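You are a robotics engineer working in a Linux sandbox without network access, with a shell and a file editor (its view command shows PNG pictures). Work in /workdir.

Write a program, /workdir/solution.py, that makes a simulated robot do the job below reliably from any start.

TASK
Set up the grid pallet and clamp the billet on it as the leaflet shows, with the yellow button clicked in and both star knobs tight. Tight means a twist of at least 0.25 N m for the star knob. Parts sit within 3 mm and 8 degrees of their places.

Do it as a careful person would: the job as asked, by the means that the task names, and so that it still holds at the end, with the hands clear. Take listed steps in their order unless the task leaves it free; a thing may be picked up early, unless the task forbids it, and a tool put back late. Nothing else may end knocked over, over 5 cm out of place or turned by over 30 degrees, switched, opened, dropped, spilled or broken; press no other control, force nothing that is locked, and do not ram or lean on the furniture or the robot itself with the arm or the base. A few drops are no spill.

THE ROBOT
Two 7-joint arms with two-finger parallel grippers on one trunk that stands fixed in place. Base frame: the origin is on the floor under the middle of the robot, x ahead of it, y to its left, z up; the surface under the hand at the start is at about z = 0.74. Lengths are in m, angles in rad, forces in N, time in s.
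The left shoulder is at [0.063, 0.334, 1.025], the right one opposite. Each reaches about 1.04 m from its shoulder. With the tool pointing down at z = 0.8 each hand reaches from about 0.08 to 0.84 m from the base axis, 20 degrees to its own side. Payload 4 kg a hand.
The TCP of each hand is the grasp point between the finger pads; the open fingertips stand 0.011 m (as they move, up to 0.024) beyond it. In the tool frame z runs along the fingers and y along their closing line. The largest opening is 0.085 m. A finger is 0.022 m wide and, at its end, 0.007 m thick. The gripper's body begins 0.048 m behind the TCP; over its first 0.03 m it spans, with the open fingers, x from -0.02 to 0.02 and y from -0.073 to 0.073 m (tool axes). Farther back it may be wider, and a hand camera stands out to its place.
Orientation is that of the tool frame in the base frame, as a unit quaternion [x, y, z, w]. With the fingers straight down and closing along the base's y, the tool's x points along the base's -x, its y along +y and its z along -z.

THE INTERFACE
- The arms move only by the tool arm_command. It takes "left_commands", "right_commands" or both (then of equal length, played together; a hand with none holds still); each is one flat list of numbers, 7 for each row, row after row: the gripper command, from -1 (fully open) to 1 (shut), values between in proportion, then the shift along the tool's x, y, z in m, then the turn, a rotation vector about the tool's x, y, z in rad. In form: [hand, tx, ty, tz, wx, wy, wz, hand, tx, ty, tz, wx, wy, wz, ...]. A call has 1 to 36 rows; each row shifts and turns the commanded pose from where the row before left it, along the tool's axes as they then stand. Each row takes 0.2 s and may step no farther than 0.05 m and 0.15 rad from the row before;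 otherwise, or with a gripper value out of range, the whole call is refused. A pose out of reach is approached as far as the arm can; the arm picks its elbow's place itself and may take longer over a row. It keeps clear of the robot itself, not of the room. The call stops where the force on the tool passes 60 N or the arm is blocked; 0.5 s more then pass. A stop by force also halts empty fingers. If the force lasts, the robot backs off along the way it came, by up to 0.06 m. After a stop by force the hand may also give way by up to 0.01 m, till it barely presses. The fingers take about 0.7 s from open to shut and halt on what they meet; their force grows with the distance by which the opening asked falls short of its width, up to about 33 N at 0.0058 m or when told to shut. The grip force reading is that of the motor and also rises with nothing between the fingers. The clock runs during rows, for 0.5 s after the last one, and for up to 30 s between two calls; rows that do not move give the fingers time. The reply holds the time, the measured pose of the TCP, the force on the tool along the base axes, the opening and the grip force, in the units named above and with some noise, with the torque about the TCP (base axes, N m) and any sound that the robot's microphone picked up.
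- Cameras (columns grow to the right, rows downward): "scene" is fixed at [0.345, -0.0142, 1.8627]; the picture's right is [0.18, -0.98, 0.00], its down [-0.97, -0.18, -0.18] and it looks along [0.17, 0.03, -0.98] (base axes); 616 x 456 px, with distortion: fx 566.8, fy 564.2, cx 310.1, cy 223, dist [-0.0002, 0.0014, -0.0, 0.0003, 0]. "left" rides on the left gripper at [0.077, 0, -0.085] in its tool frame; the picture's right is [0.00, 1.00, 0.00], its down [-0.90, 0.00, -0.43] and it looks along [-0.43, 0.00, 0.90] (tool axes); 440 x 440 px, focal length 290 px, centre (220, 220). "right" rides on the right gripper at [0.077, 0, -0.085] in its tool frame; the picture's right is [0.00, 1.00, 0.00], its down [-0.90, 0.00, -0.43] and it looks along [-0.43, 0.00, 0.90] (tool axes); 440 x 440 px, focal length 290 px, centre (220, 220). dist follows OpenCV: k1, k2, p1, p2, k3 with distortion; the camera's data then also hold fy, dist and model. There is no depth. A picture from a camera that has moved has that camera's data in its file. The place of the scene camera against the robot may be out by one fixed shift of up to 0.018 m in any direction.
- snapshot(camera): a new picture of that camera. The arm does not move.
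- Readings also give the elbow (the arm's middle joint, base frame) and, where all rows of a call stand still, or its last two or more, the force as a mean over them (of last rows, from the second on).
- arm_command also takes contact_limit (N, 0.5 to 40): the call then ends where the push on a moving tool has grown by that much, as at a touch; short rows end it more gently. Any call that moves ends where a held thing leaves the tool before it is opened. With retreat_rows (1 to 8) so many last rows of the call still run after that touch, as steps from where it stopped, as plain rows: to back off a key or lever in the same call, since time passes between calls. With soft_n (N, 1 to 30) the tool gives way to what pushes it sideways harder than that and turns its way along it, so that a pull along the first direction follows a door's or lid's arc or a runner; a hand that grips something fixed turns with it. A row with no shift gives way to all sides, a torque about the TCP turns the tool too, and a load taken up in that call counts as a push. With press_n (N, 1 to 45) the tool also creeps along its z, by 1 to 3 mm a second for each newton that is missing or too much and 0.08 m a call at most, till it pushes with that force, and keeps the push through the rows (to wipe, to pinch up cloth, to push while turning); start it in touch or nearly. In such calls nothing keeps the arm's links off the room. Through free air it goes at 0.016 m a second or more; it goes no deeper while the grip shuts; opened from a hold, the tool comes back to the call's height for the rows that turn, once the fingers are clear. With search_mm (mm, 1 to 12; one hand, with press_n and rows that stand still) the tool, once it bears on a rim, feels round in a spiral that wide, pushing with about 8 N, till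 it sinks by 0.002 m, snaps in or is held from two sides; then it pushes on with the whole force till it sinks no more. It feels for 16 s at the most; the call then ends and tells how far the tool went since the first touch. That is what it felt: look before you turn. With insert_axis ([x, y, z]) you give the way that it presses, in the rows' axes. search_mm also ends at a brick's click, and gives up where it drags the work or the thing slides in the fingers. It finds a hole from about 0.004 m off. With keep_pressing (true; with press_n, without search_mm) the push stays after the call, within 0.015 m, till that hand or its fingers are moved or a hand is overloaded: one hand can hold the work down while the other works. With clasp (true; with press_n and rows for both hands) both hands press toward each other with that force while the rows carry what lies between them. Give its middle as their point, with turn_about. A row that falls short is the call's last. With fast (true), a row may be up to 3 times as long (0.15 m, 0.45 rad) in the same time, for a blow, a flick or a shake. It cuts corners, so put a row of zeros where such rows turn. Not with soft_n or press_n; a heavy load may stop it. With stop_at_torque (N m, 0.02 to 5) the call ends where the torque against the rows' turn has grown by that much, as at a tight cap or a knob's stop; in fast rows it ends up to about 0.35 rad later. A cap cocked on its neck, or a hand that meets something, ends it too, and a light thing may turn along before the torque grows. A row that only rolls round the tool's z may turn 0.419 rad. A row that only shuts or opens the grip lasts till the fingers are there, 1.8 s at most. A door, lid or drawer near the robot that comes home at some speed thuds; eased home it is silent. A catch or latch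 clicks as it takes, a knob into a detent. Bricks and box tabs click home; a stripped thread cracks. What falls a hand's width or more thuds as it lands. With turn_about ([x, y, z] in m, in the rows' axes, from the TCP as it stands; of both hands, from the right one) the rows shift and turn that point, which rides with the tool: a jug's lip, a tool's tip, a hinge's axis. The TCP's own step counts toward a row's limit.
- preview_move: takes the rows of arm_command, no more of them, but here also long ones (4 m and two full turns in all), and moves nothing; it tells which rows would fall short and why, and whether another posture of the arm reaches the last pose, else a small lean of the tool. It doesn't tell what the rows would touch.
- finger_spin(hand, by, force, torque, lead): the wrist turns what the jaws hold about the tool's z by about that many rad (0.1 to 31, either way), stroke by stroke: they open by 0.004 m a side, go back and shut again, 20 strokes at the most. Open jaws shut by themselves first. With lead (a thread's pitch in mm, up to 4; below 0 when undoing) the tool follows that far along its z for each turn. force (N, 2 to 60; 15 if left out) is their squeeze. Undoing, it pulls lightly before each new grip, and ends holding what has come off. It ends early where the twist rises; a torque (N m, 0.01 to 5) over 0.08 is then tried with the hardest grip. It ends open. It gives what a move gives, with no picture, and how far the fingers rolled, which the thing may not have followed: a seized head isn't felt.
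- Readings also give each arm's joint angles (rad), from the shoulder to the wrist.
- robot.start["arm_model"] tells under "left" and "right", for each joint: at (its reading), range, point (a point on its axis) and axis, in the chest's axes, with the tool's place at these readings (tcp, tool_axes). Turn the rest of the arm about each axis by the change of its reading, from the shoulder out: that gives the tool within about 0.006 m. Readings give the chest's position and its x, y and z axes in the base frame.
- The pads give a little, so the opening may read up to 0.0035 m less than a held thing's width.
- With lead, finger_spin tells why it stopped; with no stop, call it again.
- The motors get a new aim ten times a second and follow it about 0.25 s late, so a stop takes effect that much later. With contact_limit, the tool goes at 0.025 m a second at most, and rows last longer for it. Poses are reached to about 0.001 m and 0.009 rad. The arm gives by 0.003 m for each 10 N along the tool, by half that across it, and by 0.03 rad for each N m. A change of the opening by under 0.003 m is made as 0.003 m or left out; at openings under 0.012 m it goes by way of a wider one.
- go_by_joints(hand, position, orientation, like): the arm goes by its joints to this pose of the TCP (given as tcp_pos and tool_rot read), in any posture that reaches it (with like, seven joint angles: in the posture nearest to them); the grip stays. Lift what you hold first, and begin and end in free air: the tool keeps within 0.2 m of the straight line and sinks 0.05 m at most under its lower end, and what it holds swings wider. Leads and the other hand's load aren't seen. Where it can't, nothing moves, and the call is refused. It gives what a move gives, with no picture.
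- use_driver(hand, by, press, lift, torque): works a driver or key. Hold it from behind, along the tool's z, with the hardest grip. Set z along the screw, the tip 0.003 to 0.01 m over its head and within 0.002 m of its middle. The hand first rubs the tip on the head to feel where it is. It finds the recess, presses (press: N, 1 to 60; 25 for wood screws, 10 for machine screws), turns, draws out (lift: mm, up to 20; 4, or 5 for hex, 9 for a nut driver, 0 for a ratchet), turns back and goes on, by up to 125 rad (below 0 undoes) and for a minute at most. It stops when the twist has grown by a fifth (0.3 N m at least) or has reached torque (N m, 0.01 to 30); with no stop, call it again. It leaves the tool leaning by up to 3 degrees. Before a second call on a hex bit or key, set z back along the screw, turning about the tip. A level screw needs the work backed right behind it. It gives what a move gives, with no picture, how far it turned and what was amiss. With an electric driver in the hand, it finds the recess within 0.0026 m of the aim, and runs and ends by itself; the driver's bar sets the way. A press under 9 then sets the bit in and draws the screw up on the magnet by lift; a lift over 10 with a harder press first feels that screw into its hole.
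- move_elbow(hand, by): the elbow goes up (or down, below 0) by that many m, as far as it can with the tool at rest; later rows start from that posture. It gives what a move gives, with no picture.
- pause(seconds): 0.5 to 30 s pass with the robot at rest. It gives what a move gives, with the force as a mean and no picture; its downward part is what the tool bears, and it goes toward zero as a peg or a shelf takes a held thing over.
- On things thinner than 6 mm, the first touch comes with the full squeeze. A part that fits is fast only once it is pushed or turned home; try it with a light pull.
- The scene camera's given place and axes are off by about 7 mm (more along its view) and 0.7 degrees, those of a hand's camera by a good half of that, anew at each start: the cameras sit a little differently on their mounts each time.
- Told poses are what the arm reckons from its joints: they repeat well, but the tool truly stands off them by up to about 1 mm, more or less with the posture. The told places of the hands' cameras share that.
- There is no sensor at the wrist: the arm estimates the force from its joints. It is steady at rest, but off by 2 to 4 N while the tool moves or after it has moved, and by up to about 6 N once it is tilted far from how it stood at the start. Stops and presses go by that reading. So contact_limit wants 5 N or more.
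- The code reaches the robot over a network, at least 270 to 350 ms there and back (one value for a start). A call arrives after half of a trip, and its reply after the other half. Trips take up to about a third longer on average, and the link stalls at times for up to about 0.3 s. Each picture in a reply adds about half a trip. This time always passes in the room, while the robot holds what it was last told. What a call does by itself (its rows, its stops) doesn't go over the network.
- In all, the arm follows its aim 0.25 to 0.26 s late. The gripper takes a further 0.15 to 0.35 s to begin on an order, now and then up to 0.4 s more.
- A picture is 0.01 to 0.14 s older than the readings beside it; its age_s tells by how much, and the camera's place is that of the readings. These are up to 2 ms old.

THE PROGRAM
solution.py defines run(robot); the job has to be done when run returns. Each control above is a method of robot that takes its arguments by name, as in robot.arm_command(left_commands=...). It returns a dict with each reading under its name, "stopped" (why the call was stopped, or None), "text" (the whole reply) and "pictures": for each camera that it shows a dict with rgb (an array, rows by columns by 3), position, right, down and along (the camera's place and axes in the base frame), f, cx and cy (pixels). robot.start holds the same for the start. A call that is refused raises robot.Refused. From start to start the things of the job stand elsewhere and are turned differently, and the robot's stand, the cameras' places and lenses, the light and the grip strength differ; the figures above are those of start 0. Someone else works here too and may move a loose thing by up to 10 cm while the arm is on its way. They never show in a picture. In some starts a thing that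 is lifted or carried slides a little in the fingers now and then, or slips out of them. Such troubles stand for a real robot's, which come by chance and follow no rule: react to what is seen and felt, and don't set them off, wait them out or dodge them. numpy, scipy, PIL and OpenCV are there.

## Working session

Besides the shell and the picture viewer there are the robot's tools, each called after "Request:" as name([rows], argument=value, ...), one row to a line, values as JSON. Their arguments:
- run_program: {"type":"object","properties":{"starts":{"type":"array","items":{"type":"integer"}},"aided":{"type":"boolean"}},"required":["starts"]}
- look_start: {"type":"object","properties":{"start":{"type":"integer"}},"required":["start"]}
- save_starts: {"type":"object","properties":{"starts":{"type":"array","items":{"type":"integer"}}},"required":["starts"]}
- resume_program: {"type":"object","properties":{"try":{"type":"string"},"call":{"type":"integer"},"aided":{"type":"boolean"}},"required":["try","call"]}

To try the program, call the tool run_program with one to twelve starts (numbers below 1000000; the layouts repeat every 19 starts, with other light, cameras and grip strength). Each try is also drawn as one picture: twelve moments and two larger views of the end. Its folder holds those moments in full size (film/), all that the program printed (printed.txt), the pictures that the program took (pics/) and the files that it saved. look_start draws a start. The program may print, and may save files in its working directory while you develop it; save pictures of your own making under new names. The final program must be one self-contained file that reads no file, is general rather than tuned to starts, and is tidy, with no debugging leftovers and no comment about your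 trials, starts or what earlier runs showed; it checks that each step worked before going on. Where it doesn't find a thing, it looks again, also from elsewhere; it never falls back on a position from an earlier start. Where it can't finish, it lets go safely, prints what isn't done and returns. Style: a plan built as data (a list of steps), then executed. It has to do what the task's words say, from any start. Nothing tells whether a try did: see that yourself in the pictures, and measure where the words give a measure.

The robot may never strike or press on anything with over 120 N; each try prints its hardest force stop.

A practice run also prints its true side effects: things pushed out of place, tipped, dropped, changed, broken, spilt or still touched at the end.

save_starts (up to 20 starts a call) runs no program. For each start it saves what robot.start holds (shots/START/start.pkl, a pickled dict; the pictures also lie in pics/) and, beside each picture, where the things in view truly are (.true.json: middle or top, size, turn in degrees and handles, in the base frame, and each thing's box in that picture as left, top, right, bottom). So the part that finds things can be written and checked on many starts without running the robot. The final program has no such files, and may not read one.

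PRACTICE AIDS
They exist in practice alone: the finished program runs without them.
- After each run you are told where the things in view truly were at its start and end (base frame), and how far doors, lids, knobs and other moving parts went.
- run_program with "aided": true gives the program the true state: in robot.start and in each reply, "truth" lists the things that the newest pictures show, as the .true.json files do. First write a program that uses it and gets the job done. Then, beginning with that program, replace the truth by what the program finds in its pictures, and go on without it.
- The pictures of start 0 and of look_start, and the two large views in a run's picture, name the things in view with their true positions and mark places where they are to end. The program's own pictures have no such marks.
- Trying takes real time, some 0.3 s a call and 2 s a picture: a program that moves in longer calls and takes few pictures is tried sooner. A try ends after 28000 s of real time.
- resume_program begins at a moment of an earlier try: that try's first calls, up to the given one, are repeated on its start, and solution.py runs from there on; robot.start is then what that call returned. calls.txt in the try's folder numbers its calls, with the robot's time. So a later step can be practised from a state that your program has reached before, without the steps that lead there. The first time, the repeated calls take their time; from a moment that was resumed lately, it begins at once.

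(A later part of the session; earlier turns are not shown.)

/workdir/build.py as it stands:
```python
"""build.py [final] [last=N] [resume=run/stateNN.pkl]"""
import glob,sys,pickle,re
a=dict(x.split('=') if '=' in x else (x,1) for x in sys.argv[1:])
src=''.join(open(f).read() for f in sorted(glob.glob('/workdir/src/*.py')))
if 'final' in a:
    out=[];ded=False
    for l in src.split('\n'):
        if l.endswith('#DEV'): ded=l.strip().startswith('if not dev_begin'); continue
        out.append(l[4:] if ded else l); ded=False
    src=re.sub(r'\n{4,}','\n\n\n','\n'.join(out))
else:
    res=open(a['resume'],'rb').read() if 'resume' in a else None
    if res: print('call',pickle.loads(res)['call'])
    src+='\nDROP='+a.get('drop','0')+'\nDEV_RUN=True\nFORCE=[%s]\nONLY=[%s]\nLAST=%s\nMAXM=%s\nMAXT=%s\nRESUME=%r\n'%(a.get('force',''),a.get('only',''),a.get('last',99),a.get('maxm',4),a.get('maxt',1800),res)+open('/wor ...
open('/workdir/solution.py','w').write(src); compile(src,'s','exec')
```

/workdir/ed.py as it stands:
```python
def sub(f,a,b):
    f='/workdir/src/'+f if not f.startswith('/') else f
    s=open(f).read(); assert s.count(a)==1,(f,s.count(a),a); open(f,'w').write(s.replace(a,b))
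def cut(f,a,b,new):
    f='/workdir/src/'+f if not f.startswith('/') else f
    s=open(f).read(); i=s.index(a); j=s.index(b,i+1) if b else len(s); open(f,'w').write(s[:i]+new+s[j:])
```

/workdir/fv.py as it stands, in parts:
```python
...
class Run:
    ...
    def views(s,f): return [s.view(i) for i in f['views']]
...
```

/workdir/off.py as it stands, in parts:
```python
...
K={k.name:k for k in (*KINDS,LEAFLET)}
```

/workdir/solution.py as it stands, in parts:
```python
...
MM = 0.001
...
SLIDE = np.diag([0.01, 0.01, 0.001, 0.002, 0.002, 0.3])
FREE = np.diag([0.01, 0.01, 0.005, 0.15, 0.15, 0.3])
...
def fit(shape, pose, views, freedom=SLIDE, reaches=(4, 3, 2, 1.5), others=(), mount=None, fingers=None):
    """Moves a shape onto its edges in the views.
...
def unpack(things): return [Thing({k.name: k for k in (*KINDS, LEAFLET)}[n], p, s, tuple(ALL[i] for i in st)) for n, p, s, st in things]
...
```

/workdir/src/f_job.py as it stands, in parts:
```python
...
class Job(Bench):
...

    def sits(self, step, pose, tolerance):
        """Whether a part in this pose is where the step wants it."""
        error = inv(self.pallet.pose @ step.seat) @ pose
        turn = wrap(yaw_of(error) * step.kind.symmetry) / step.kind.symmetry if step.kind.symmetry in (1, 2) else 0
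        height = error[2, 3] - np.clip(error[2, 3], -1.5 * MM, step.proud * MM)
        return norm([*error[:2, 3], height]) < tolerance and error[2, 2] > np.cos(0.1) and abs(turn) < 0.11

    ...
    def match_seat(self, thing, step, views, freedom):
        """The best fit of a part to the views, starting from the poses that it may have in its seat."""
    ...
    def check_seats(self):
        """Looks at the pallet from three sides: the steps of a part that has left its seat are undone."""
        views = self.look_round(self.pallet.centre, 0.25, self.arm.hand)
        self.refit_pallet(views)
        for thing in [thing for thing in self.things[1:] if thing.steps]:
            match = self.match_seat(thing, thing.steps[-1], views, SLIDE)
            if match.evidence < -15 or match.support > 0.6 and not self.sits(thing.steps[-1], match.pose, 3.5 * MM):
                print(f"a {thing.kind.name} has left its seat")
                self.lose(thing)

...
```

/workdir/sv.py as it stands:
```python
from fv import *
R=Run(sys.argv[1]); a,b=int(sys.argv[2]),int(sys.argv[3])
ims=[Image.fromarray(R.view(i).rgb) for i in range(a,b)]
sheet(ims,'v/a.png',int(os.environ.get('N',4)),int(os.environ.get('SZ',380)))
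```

```bash
cd /workdir; grep -h "^END" runs/031*/log.txt; grep -vE '^   c|^seated' runs/031_start203/log.txt | sed -n '/STEP 12 /,$p' | cut -c1-170 | head -120
```

```text
END real 4035
END real 3439
END real 3085
END real 3587
STEP 12 mount the billet on the pads call 347 real 1203
HOP c347 billet the pads left last cost 3.1 from [ 0.403 -0.238  0.751] [28.  0. -0.] to [ 0.554 -0.052  0.775] [-95.  -0.  -0.] w58
 fit#92 sight billet s0.92 d [ 0.8  0.2 -0.5] r [-0.2  0.2 -0.1]
DROP billet [ 0.49  -0.129  0.852] 97 mm from the seat
MISHAP the billet slipped out of the fingers
search billet [ 0.489 -0.129  0.852] lacking 0 [91, 92, 93]
   billet [ 0.487 -0.129  0.775] tilt 0 yaw 138 s0.84
HOP c372 billet the pads right last cost 3.1 from [ 0.487 -0.129  0.775] [138.   0.  -0.] to [ 0.554 -0.052  0.775] [85.  0.  0.] w58
 fit#93 sight billet s0.82 d [ 0.9 -0.2  0.6] r [0.3 0.4 0.1]
 fit#94 held billet s0.86 d [-0.7 -0.   0.3] r [ 0.1 -0.3 -0.1]
 fit#95 pallet pallet s0.94 d [ 0.6 -0.5  0.3] r [ 0. -0.  0.]
 fit#96 held billet s0.85 d [-0.1 -0.   0.1] r [-0.  -0.1 -0. ]
 fit#97 pallet pallet s0.95 d [ 0.  -0.2 -0. ] r [ 0. -0. -0.]
 fit#98 pallet pallet s0.94 d [-0.1 -0.1  0.1] r [ 0. -0.  0.]
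 fit#99 placed e74 billet s0.70 d [-1.4 -0.2 -0.4] r [ 0.  -0.   0.2]
STEP 13 mount the side jaw on C1 and E1 call 393 real 1349
HOP c393 side jaw C1 and E1 right last cost 6.4 from [ 0.474 -0.438  0.753] [-22. -48.   0.] to [ 0.502 -0.049  0.764] [-5. 30.  0.] w84
 fit#100 sight side jaw s0.83 d [-0.7  0.2  1.6] r [0.2 0.4 0.2]
DROP side jaw [ 0.503 -0.078  0.826] 28 mm from the seat
MISHAP the side jaw slipped out of the fingers
search side jaw [ 0.503 -0.078  0.827] lacking 0 [101, 102, 103]
   side jaw [ 0.5   -0.083  0.773] tilt 34 yaw -92 s0.70
HOP c420 side jaw C1 and E1 left last cost 3.7 from [ 0.5   -0.083  0.773] [ -2. -14.  -0.] to [ 0.502 -0.049  0.764] [-5. 20.  0.] w84
 fit#101 sight side jaw s0.90 d [1.8 0.8 4.9] r [ 0.2 -1.2  0.5]
 fit#102 held side jaw s0.76 d [-0.9  0.  -0.3] r [-0.1 -2.   0.1]
 fit#103 pallet pallet s0.87 d [1.6 1.9 0.9] r [-0.2 -0.   0.1]
 fit#104 held side jaw s0.75 d [-0.3 -0.   0. ] r [-0.  -0.7  0. ]
 fit#105 pallet pallet s0.87 d [-0.2 -0.   0.1] r [-0. -0. -0.]
 fit#106 pallet pallet s0.90 d [ 0.2  0.  -0.1] r [-0. -0. -0.]
 fit#107 placed e143 side jaw s0.91 d [-0.1 -0.4 -0.3] r [0.  0.  0.2]
STEP 14 inspect the billet on the pads call 446 real 1510
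 fit#108 pallet pallet s0.94 d [-0.3 -0.1  0.5] r [-0.   0.1  0. ]
 fit#109 placed e34 stop pin s0.78 d [-0.3  0.3 -0.2] r [-0.   0.  -0.8]
 fit#110 placed e28 stop pin s0.69 d [ 3.9 -0.1  0. ] r [-0.   0.   2.9]
 fit#111 placed e34 stop pin s0.78 d [-0.1 -0.  -0.1] r [ 0.   0.  -0.1]
 fit#112 placed e31 button s0.79 d [-0.3  0.3 -0.6] r [ 0.  -0.  -3.3]
 fit#113 placed e-4 rest pad s0.00 d [0. 0. 0.] r [ 0.  0. -0.]
 fit#114 placed e-4 rest pad s0.01 d [ 2.2 -0.2 -0. ] r [ 0.  0. -0.]
 fit#115 placed e-4 rest pad s0.00 d [0. 0. 0.] r [-0.  0.  0.]
 fit#116 placed e54 heel post s0.85 d [0.2 0.3 0. ] r [ 0.  -0.  -3.7]
 fit#117 placed e-3 rest pad s0.18 d [-2.3  0.6  0. ] r [-0. -0.  0.]
 fit#118 placed e57 heel post s0.85 d [ 0.5 -0.1 -0.1] r [-0.  -0.   1.2]
 fit#119 placed e138 billet s0.68 d [ 0.8  0.1 -1.3] r [ 0.  -0.   1.8]
 fit#120 placed e226 side jaw s0.88 d [-0.  -0.3 -1.2] r [ 0.  -0.   0.1]
search stop pin [ 0.59  -0.085  0.774] lacking 0 [112, 113, 114]
   stop pin [ 0.591 -0.086  0.773] tilt 6 yaw 1 s0.73
HOP c460 stop pin E4 right last cost 6.1 from [ 0.591 -0.086  0.773] [-9. -5. -3.] to [ 0.59  -0.085  0.765] [-5. -0. -0.] w16
 fit#121 sight stop pin s0.76 d [-0.5  1.   1.3] r [  0.3   0.2 -16.3]
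 fit#122 held stop pin s0.73 d [ 1.  -0.   0.3] r [ 0.  -0.1 -0. ]
 fit#123 pallet pallet s0.94 d [-1.9 -0.5 -1.4] r [-0.  -0.2 -0.1]
MISHAP the stop pin met something on its way down
 fit#124 held stop pin s0.70 d [ 0.1 -0.1  0.1] r [-0.  -0.4 -0. ]
HOP c479 stop pin E4 right last cost 5.3 from [ 0.591 -0.086  0.807] [31. -6.  0.] to [ 0.588 -0.085  0.764] [175.  -0.   0.] w16
 fit#125 sight stop pin s0.32 d [ -5.6  -4.  -35.2] r [ 61.7 -82.9  68.4]
MISHAP the stop pin isn't where it was
search stop pin [ 0.591 -0.086  0.807] lacking 0 [121, 122, 123]
   stop pin [ 0.591 -0.062  0.771] tilt 91 yaw -142 s0.77
NO WAY 2s
 fit#126 sight stop pin s0.78 d [-0.   0.1  0.5] r [-0.   0.  -0.3]
NO WAY 2s
search stop pin [ 0.591 -0.062  0.771] lacking 0 [127, 128, 129]
   stop pin [ 0.588 -0.061  0.772] tilt 90 yaw 68 s0.79
NO WAY 2s
 fit#127 sight stop pin s0.79 d [-0.2 -0.   0.1] r [-0.1 -0.  -0.1]
NO WAY 2s
search stop pin [ 0.588 -0.061  0.772] lacking 0 [133, 134, 135]
   stop pin [ 0.58  -0.06   0.772] tilt 90 yaw 64 s0.76
NO WAY 2s
 fit#128 sight stop pin s0.76 d [ 0.  -0.3  0.4] r [ 0.  -0.   0.1]
NO WAY 2s
closer stop pin [ 0.584 -0.026  0.764] lacking 1 [142, 143, 144]
search stop pin [ 0.58  -0.06   0.772] lacking 1 [139, 140, 141]
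search stop pin [ 0.58  -0.06   0.772] lacking 1 [145, 146, 147, 148, 149, 150, 151, 152, 153, 154, 155, 156]
search stop pin [ 0.58  -0.06   0.772] lacking 1 [157, 158, 159, 160, 161, 162, 163, 164, 165, 166, 167, 168, 169, 170, 171, 172, 173, 174]
search stop pin None lacking 1 [175, 176, 177, 178, 179, 180, 181, 182, 183, 184, 185, 186]
search stop pin None lacking 1 [187, 188, 189, 190, 191, 192, 193, 194, 195, 196, 197, 198, 199, 200, 201, 202, 203, 204]
MISHAP no stop pin is to be seen
search stop pin None lacking 1 [205, 206, 207, 208, 209, 210, 211, 212, 213, 214, 215, 216]
search stop pin None lacking 1 [217, 218, 219, 220, 221, 222, 223, 224, 225, 226, 227, 228, 229, 230, 231, 232, 233, 234]
MISHAP no stop pin is to be seen
search stop pin None lacking 1 [235, 236, 237, 238, 239, 240, 241, 242, 243, 244, 245, 246]
search stop pin None lacking 1 [247, 248, 249, 250, 251, 252, 253, 254, 255, 256, 257, 258, 259, 260, 261, 262, 263, 264]
MISHAP no stop pin is to be seen
search stop pin None lacking 1 [265, 266, 267, 268, 269, 270, 271, 272, 273, 274, 275, 276]
search stop pin None lacking 1 [277, 278, 279, 280, 281, 282, 283, 284, 285, 286, 287, 288, 289, 290, 291, 292, 293, 294]
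MISHAP no stop pin is to be seen
search stop pin None lacking 1 [295, 296, 297, 298, 299, 300, 301, 302, 303, 304, 305, 306]
search stop pin None lacking 1 [307, 308, 309, 310, 311, 312, 313, 314, 315, 316, 317, 318, 319, 320, 321, 322, 323, 324]
MISHAP no stop pin is to be seen
search stop pin None lacking 1 [325, 326, 327, 328, 329, 330, 331, 332, 333, 334, 335, 336]
search stop pin None lacking 1 [337, 338, 339, 340, 341, 342, 343, 344, 345, 346, 347, 348, 349, 350, 351, 352, 353, 354]
MISHAP no stop pin is to be seen
 fit#129 pallet pallet s0.93 d [1.9 0.5 1.4] r [0.  0.1 0.1]
 fit#130 placed e33 stop pin s0.77 d [-0.2  0.4 -0.3] r [ 0.   0.  -2.7]
 fit#131 placed e39 stop pin s0.82 d [ 0.5 -0.  -0.3] r [0.  0.  0.5]
 fit#132 placed e32 button s0.79 d [-0.3  0.4 -0.6] r [ 0.  -0.  -0.1]
 fit#133 placed e-4 rest pad s0.00 d [0. 0. 0.] r [-0.  0. -0.]
 fit#134 placed e-4 rest pad s0.07 d [-3.  -0.6 -0. ] r [ 0. -0. -0.]
 fit#135 placed e-4 rest pad s0.00 d [0. 0. 0.] r [-0.  0.  0.]
 fit#136 placed e51 heel post s0.84 d [ 0.3  0.3 -0.1] r [ 0. -0. -4.]
 fit#137 placed e-5 rest pad s0.10 d [ 0.8 -0.7 -0. ] r [-0.   0.  -0.1]
 fit#138 placed e56 heel post s0.84 d [ 0.5 -0.1 -0. ] r [-0.   0.   4.2]
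 fit#139 placed e132 billet s0.67 d [-0.3  0.8  1.2] r [-0. -0.  2.]
 fit#140 placed e219 side jaw s0.86 d [-0.2 -0.3 -1. ] r [ 0.  -0.  -0.1]
END real 3085
```

```bash
cd /workdir; export OMP_NUM_THREADS=1 OPENBLAS_NUM_THREADS=1; python3 sv.py 031_start203 100 116
```

```text
(no output)
```

View /workdir/v/a.png

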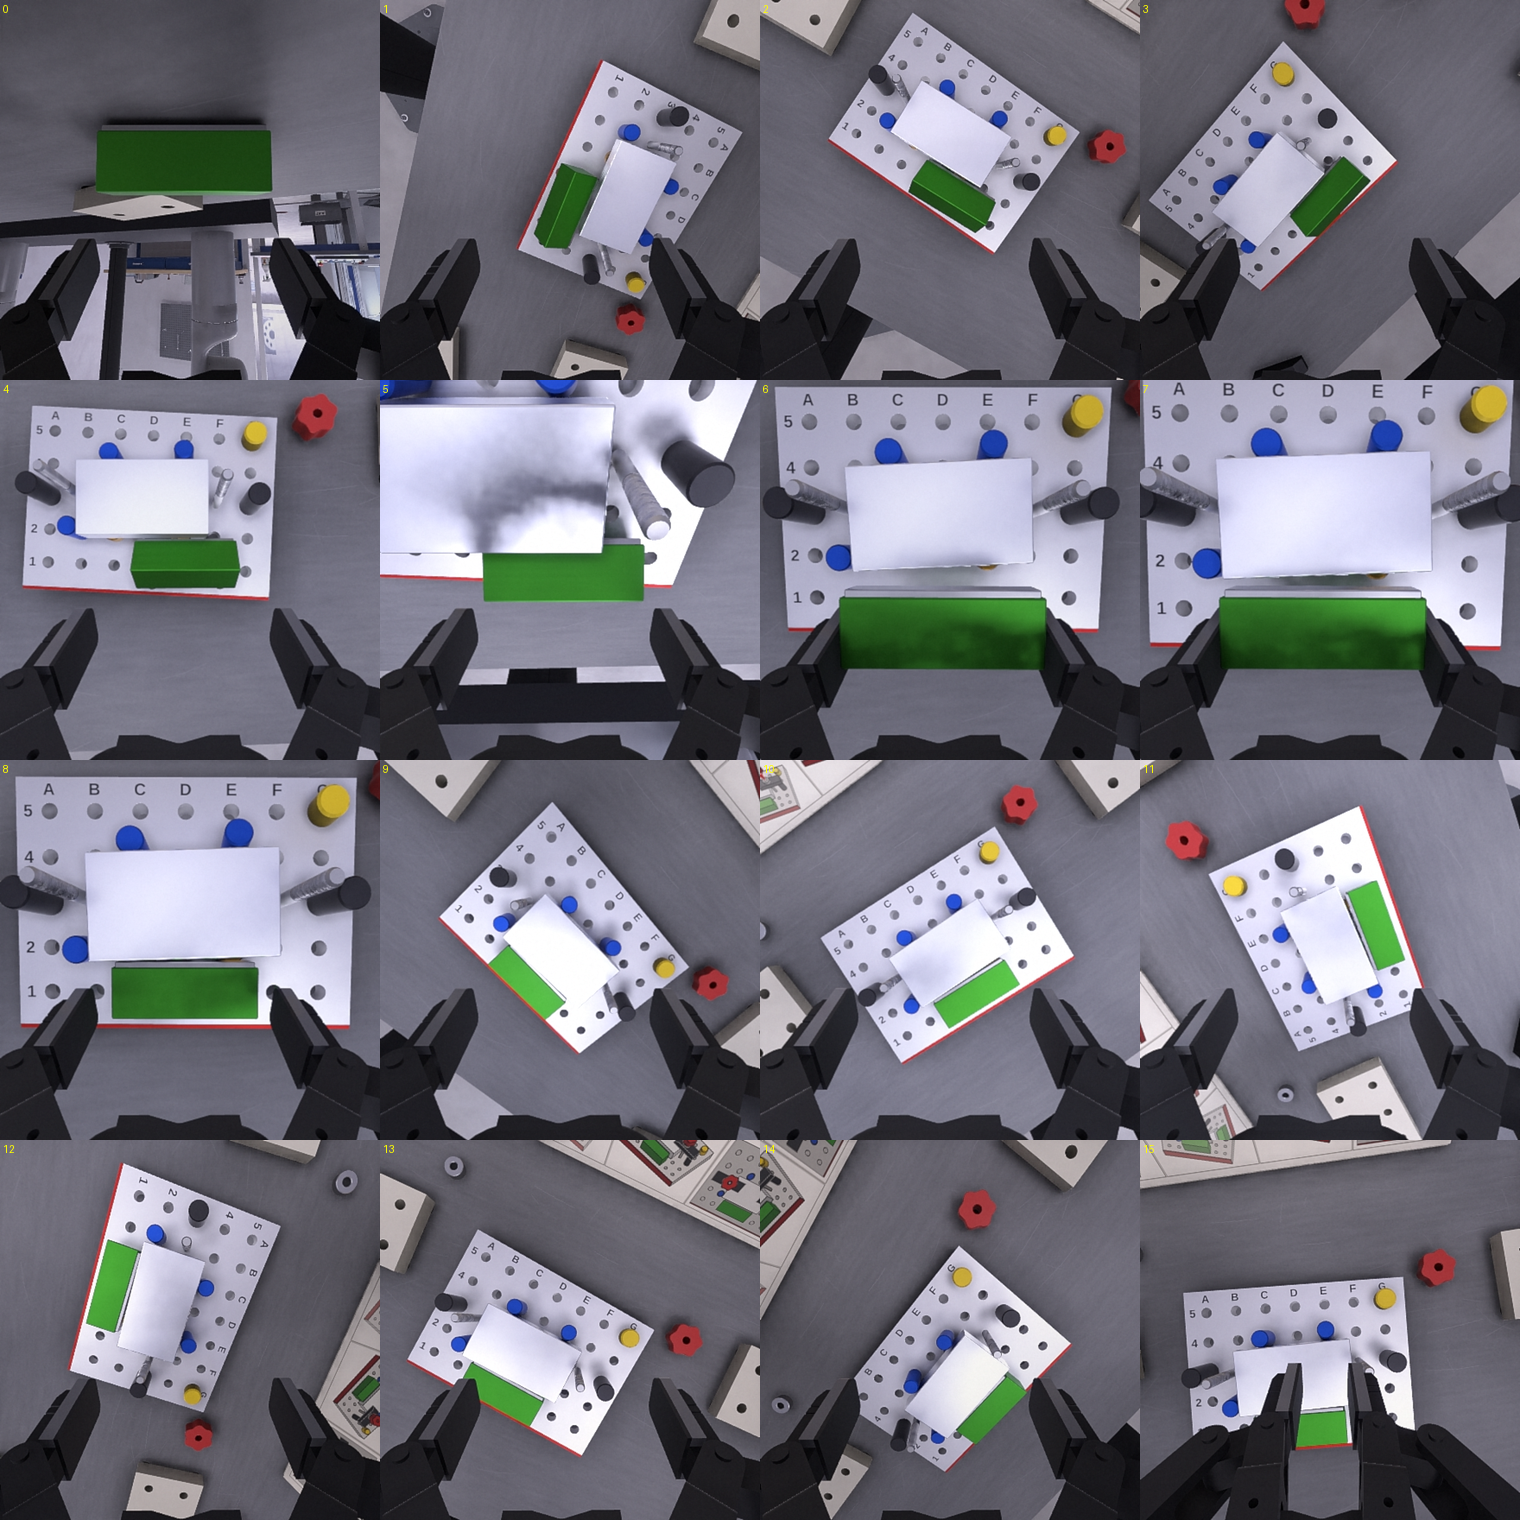

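```bash
cd /workdir; for s in 201 202 204; do echo == $s; grep -E '^(DROP|MISHAP|search|closer|NO WAY|   [a-z]+ ?[a-z]* \[)' runs/031_start$s/log.txt | grep -v '^   c' | sed -n '/DROP/,$p' | grep -v slipped | cut -c1-110; done
```

```text
== 201
DROP rest pad [0.543 0.003 0.843] 19 mm from the seat
search rest pad [0.543 0.003 0.843] lacking 0 [22, 23, 24]
   rest pad [0.542 0.004 0.777] tilt 0 yaw 0 s0.72
DROP rest pad [0.55  0.104 0.857] 135 mm from the seat
search rest pad [0.55  0.104 0.857] lacking 0 [37, 38, 39]
   rest pad [0.549 0.088 0.774] tilt 90 yaw 101 s0.73
DROP stop pin [0.544 0.079 0.871] 45 mm from the seat
search stop pin [0.544 0.079 0.871] lacking 0 [53, 54, 55]
   stop pin [0.544 0.078 0.785] tilt 0 yaw -3 s0.85
DROP heel post [0.471 0.04  0.801] 133 mm from the seat
search heel post [0.471 0.04  0.801] lacking 0 [78, 79, 80]
   heel post [0.48  0.032 0.774] tilt 90 yaw 153 s0.84
search heel post [0.66  0.16  0.795] lacking 0 [83, 84, 85]
   heel post [0.664 0.154 0.749] tilt 90 yaw 77 s0.79
DROP side jaw [0.459 0.012 0.821] 15 mm from the seat
search side jaw [0.459 0.012 0.821] lacking 0 [111, 112, 113]
   side jaw [0.474 0.012 0.775] tilt 34 yaw 90 s0.68
MISHAP the side jaw doesn't sit right
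MISHAP the side jaw lies otherwise than it seemed
DROP strap clamp [0.5   0.047 0.857] 94 mm from the seat
search strap clamp [0.5   0.047 0.857] lacking 0 [140, 141, 142]
   strap clamp [0.478 0.056 0.803] tilt 0 yaw 83 s0.68
DROP star knob [ 0.52  -0.005  0.86 ] 87 mm from the seat
search star knob [ 0.52  -0.006  0.86 ] lacking 0 [166, 167, 168]
   star knob [0.514 0.018 0.816] tilt 90 yaw 17 s0.77
DROP star knob [ 0.52  -0.077  0.86 ] 39 mm from the seat
search star knob [ 0.52  -0.078  0.859] lacking 0 [176, 177, 178]
   star knob [ 0.501 -0.136  0.75 ] tilt 0 yaw -4 s0.74
== 202
DROP stop pin [ 0.6   -0.237  0.863] 148 mm from the seat
search stop pin [ 0.6   -0.238  0.863] lacking 0 [42, 43, 44]
   stop pin [ 0.631 -0.269  0.748] tilt 90 yaw -3 s0.76
DROP heel post [ 0.617 -0.193  0.875] 23 mm from the seat
search heel post [ 0.618 -0.194  0.875] lacking 0 [65, 66, 67]
   heel post [ 0.619 -0.195  0.787] tilt 1 yaw -4 s0.80
DROP billet [ 0.497 -0.165  0.821] 104 mm from the seat
search billet [ 0.497 -0.165  0.822] lacking 0 [85, 86, 87]
   billet [ 0.49  -0.155  0.767] tilt 18 yaw 157 s0.87
DROP strap clamp [ 0.545 -0.026  0.846] 63 mm from the seat
search strap clamp [ 0.545 -0.026  0.846] lacking 0 [106, 107, 108]
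   strap clamp [ 0.545 -0.024  0.771] tilt 0 yaw -33 s0.72
DROP washer [ 0.692 -0.049  0.808] 162 mm from the seat
search washer [ 0.692 -0.049  0.807] lacking 0 [129, 130, 131]
   washer [ 0.7   -0.049  0.744] tilt 0 yaw -0 s0.82
search washer [ 0.699 -0.049  0.765] lacking 0 [134, 135, 136]
   washer [ 0.699 -0.052  0.744] tilt 0 yaw -0 s0.89
DROP star knob [ 0.561 -0.222  0.852] 57 mm from the seat
search star knob [ 0.561 -0.222  0.853] lacking 0 [152, 153, 154]
   star knob [ 0.563 -0.223  0.775] tilt 0 yaw 22 s0.83
== 204
DROP rest pad [ 0.541 -0.096  0.808] 42 mm from the seat
search rest pad [ 0.541 -0.096  0.808] lacking 0 [27, 28, 29]
   rest pad [ 0.542 -0.096  0.777] tilt 0 yaw 1 s0.61
search heel post [0.676 0.011 0.81 ] lacking 0 [62, 63, 64]
   heel post [0.701 0.016 0.749] tilt 90 yaw -35 s0.76
search button [ 0.708 -0.545  0.765] lacking 0 [76, 77, 78]
   button [ 0.706 -0.536  0.75 ] tilt 90 yaw -86 s0.63
DROP billet [ 0.55  -0.154  0.861] 28 mm from the seat
search billet [ 0.55  -0.154  0.861] lacking 0 [91, 92, 93]
   billet [ 0.511 -0.176  0.777] tilt 0 yaw 97 s0.61
search billet [ 0.555 -0.167  0.863] lacking 0 [96, 97, 98]
   billet [ 0.437 -0.18   0.751] tilt 0 yaw 99 s0.91
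DROP side jaw [ 0.455 -0.192  0.811] 74 mm from the seat
search side jaw [ 0.454 -0.192  0.811] lacking 0 [106, 107, 108]
   side jaw [ 0.453 -0.199  0.754] tilt 78 yaw 178 s0.70
DROP star knob [ 0.572 -0.168  0.858] 68 mm from the seat
search star knob [ 0.572 -0.168  0.859] lacking 0 [148, 149, 150]
   star knob [ 0.578 -0.166  0.812] tilt 0 yaw 43 s0.75
```

```bash
cd /workdir; export OMP_NUM_THREADS=1 OPENBLAS_NUM_THREADS=1; python3 - <<'E'
from ed import *
f='f_job.py'
sub(f,'def sits(self, step, pose, tolerance):','def sits(self, step, pose, distance, angle=0.105):')
sub(f,'return norm([*error[:2, 3], height]) < tolerance and error[2, 2] > np.cos(0.1) and abs(turn) < 0.11','return norm([*error[:2, 3], height]) < distance and error[2, 2] > np.cos(angle) and abs(turn) < angle')
sub(f,'''            match = self.match_seat(thing, thing.steps[-1], views, SLIDE)
            if match.evidence < -15 or match.support > 0.6 and not self.sits(thing.steps[-1], match.pose, 3.5 * MM):
''','''            step = thing.steps[-1]
            match = self.match_seat(thing, step, views, SLIDE)
            astray = match.support > 0.6 and not self.sits(step, match.pose, 3.5 * MM, 0.14)
            if astray:      # or it only leans a little
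                astray = not self.sits(step, self.match_seat(thing, step, views, FREE).pose, 3.5 * MM, 0.14)
            if astray or match.evidence < -15:
''')
E
cat > t3.py <<'E'
from fv import *
R=Run('031_start203'); f=R.F[110]; things=unpack(f['things']); kind=K['stop pin']
t=min((t for t in things if t.kind is kind),key=lambda t:norm((t.pose-f['prior'])[:3,3]))
m=fit(kind.shape,f['prior'],R.views(f),FREE,(8,6,4,3,2,1.5),[o for o in things if o is not t])
e=inv(f['prior'])@m.pose; print(m.support,e[:3,3]*1000,np.degrees(np.arccos(e[2,2])))
E
python3 t3.py; python3 build.py final && python3 lint.py; awk 'length>120' solution.py; grep -vE '^   c|^seated' runs/031_start201/log.txt | sed -n '/STEP 13 /,/STEP 14/p' | cut -c1-170
```

```text
0.73814354496736 [-0.574  0.226  0.291] 6.711721024452314
unused top {'run'}
unused member Paint sides
unused member Job click
unused member Job tighten
unused member Job inspect
stored only set()
STEP 13 mount the side jaw on C1 and E1 call 436 real 1479
HOP c436 side jaw C1 and E1 left last cost 5.9 from [ 0.322 -0.062  0.754] [-178.   48.   -0.] to [0.471 0.02  0.764] [-180.  -30.    0.] w84
 fit#105 sight side jaw s0.80 d [-0.1 -0.2 -0.9] r [-0.2  0.1 -0.1]
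DROP side jaw [0.459 0.012 0.821] 15 mm from the seat
MISHAP the side jaw slipped out of the fingers
search side jaw [0.459 0.012 0.821] lacking 0 [111, 112, 113]
   side jaw [0.474 0.012 0.775] tilt 34 yaw 90 s0.68
HOP c460 side jaw C1 and E1 right last cost 4.0 from [0.474 0.012 0.775] [180. -14.   0.] to [0.471 0.02  0.764] [ 0. 20. -0.] w84
 fit#106 sight side jaw s0.66 d [ 1.4 -0.1  3.7] r [-0.1 -1.2  0.3]
 fit#107 held first side jaw s0.53 d [-2.  -0.   1.1] r [ 0.   0.6 -0.1]
 fit#108 held side jaw s0.54 d [-2.3 -0.   1.5] r [ 0.   0.9 -0.1]
 fit#109 pallet pallet s0.91 d [ 0.1 -0.2 -0.3] r [ 0.   0.1 -0. ]
 fit#110 held first side jaw s0.36 d [-0.2  0.   0.2] r [-0.   0.2  0. ]
 fit#111 held side jaw s0.36 d [-0.3  0.   0.3] r [-0.   0.3  0. ]
 fit#112 pallet pallet s0.91 d [-0.1 -0.   0. ] r [0. 0. 0.]
 fit#113 held first side jaw s0.28 d [ 0.8 -0.  -1.6] r [-0.1  3.2  0.1]
 fit#114 held side jaw s0.28 d [ 0.8 -0.  -1.6] r [-0.1  3.2  0.1]
 fit#115 pallet pallet s0.89 d [-0.2 -0.4 -0.1] r [ 0. -0. -0.]
 fit#116 pallet pallet s0.72 d [0.3 0.3 0.1] r [-0. -0.  0.]
 fit#117 placed e-30 side jaw s0.34 d [0.3 0.7 1.5] r [-0.   0.   0.1]
 fit#118 pallet pallet s0.93 d [-0.1 -0.   0.4] r [ 0.  -0.1 -0. ]
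 fit#119 placed e195 side jaw s0.61 d [-4.1  0.9  2.8] r [-0.  -0.  -0.1]
 fit#120 placed e186 side jaw s0.60 d [-3.8  0.9  3.6] r [-0.6 -0.2 -0. ]
MISHAP the side jaw doesn't sit right
HOP c501 side jaw C1 and E1 left last cost 3.2 from [0.473 0.021 0.776] [-0.  0. -0.] to [0.471 0.02  0.764] [ 0.  0. -0.] w84
 fit#121 sight side jaw s0.75 d [ 3.  -0.2  6.8] r [ 131.7   -0.4 -122.2]
MISHAP the side jaw lies otherwise than it seemed
HOP c509 side jaw C1 and E1 right last cost 7.8 from [0.476 0.021 0.782] [-180.  -54.    0.] to [0.471 0.02  0.764] [ 0. 40. -0.] w84
 fit#122 sight side jaw s0.87 d [ 0.9  0.5 -1.5] r [0.3 2.7 0.1]
 fit#123 held side jaw s0.87 d [-0.6  0.1 -0.3] r [-0.1  0.9  0. ]
 fit#124 pallet pallet s0.89 d [ 0.1 -0.3 -0.5] r [-0.1  0.1 -0. ]
 fit#125 held side jaw s0.83 d [ 0.6 -0.1 -1.1] r [ 0.   0.1 -0. ]
 fit#126 pallet pallet s0.92 d [0.  0.  0.2] r [-0.  0. -0.]
 fit#127 pallet pallet s0.91 d [-0.   0.1  0. ] r [-0. -0. -0.]
 fit#128 placed e153 side jaw s0.89 d [-0.4 -0.5  0.7] r [0.  0.  0.2]
STEP 14 inspect the billet on the pads call 537 real 1976
```

```bash
cd /workdir; python3 build.py maxm=6 maxt=5000 drop=2
```

```text
(no output)
```

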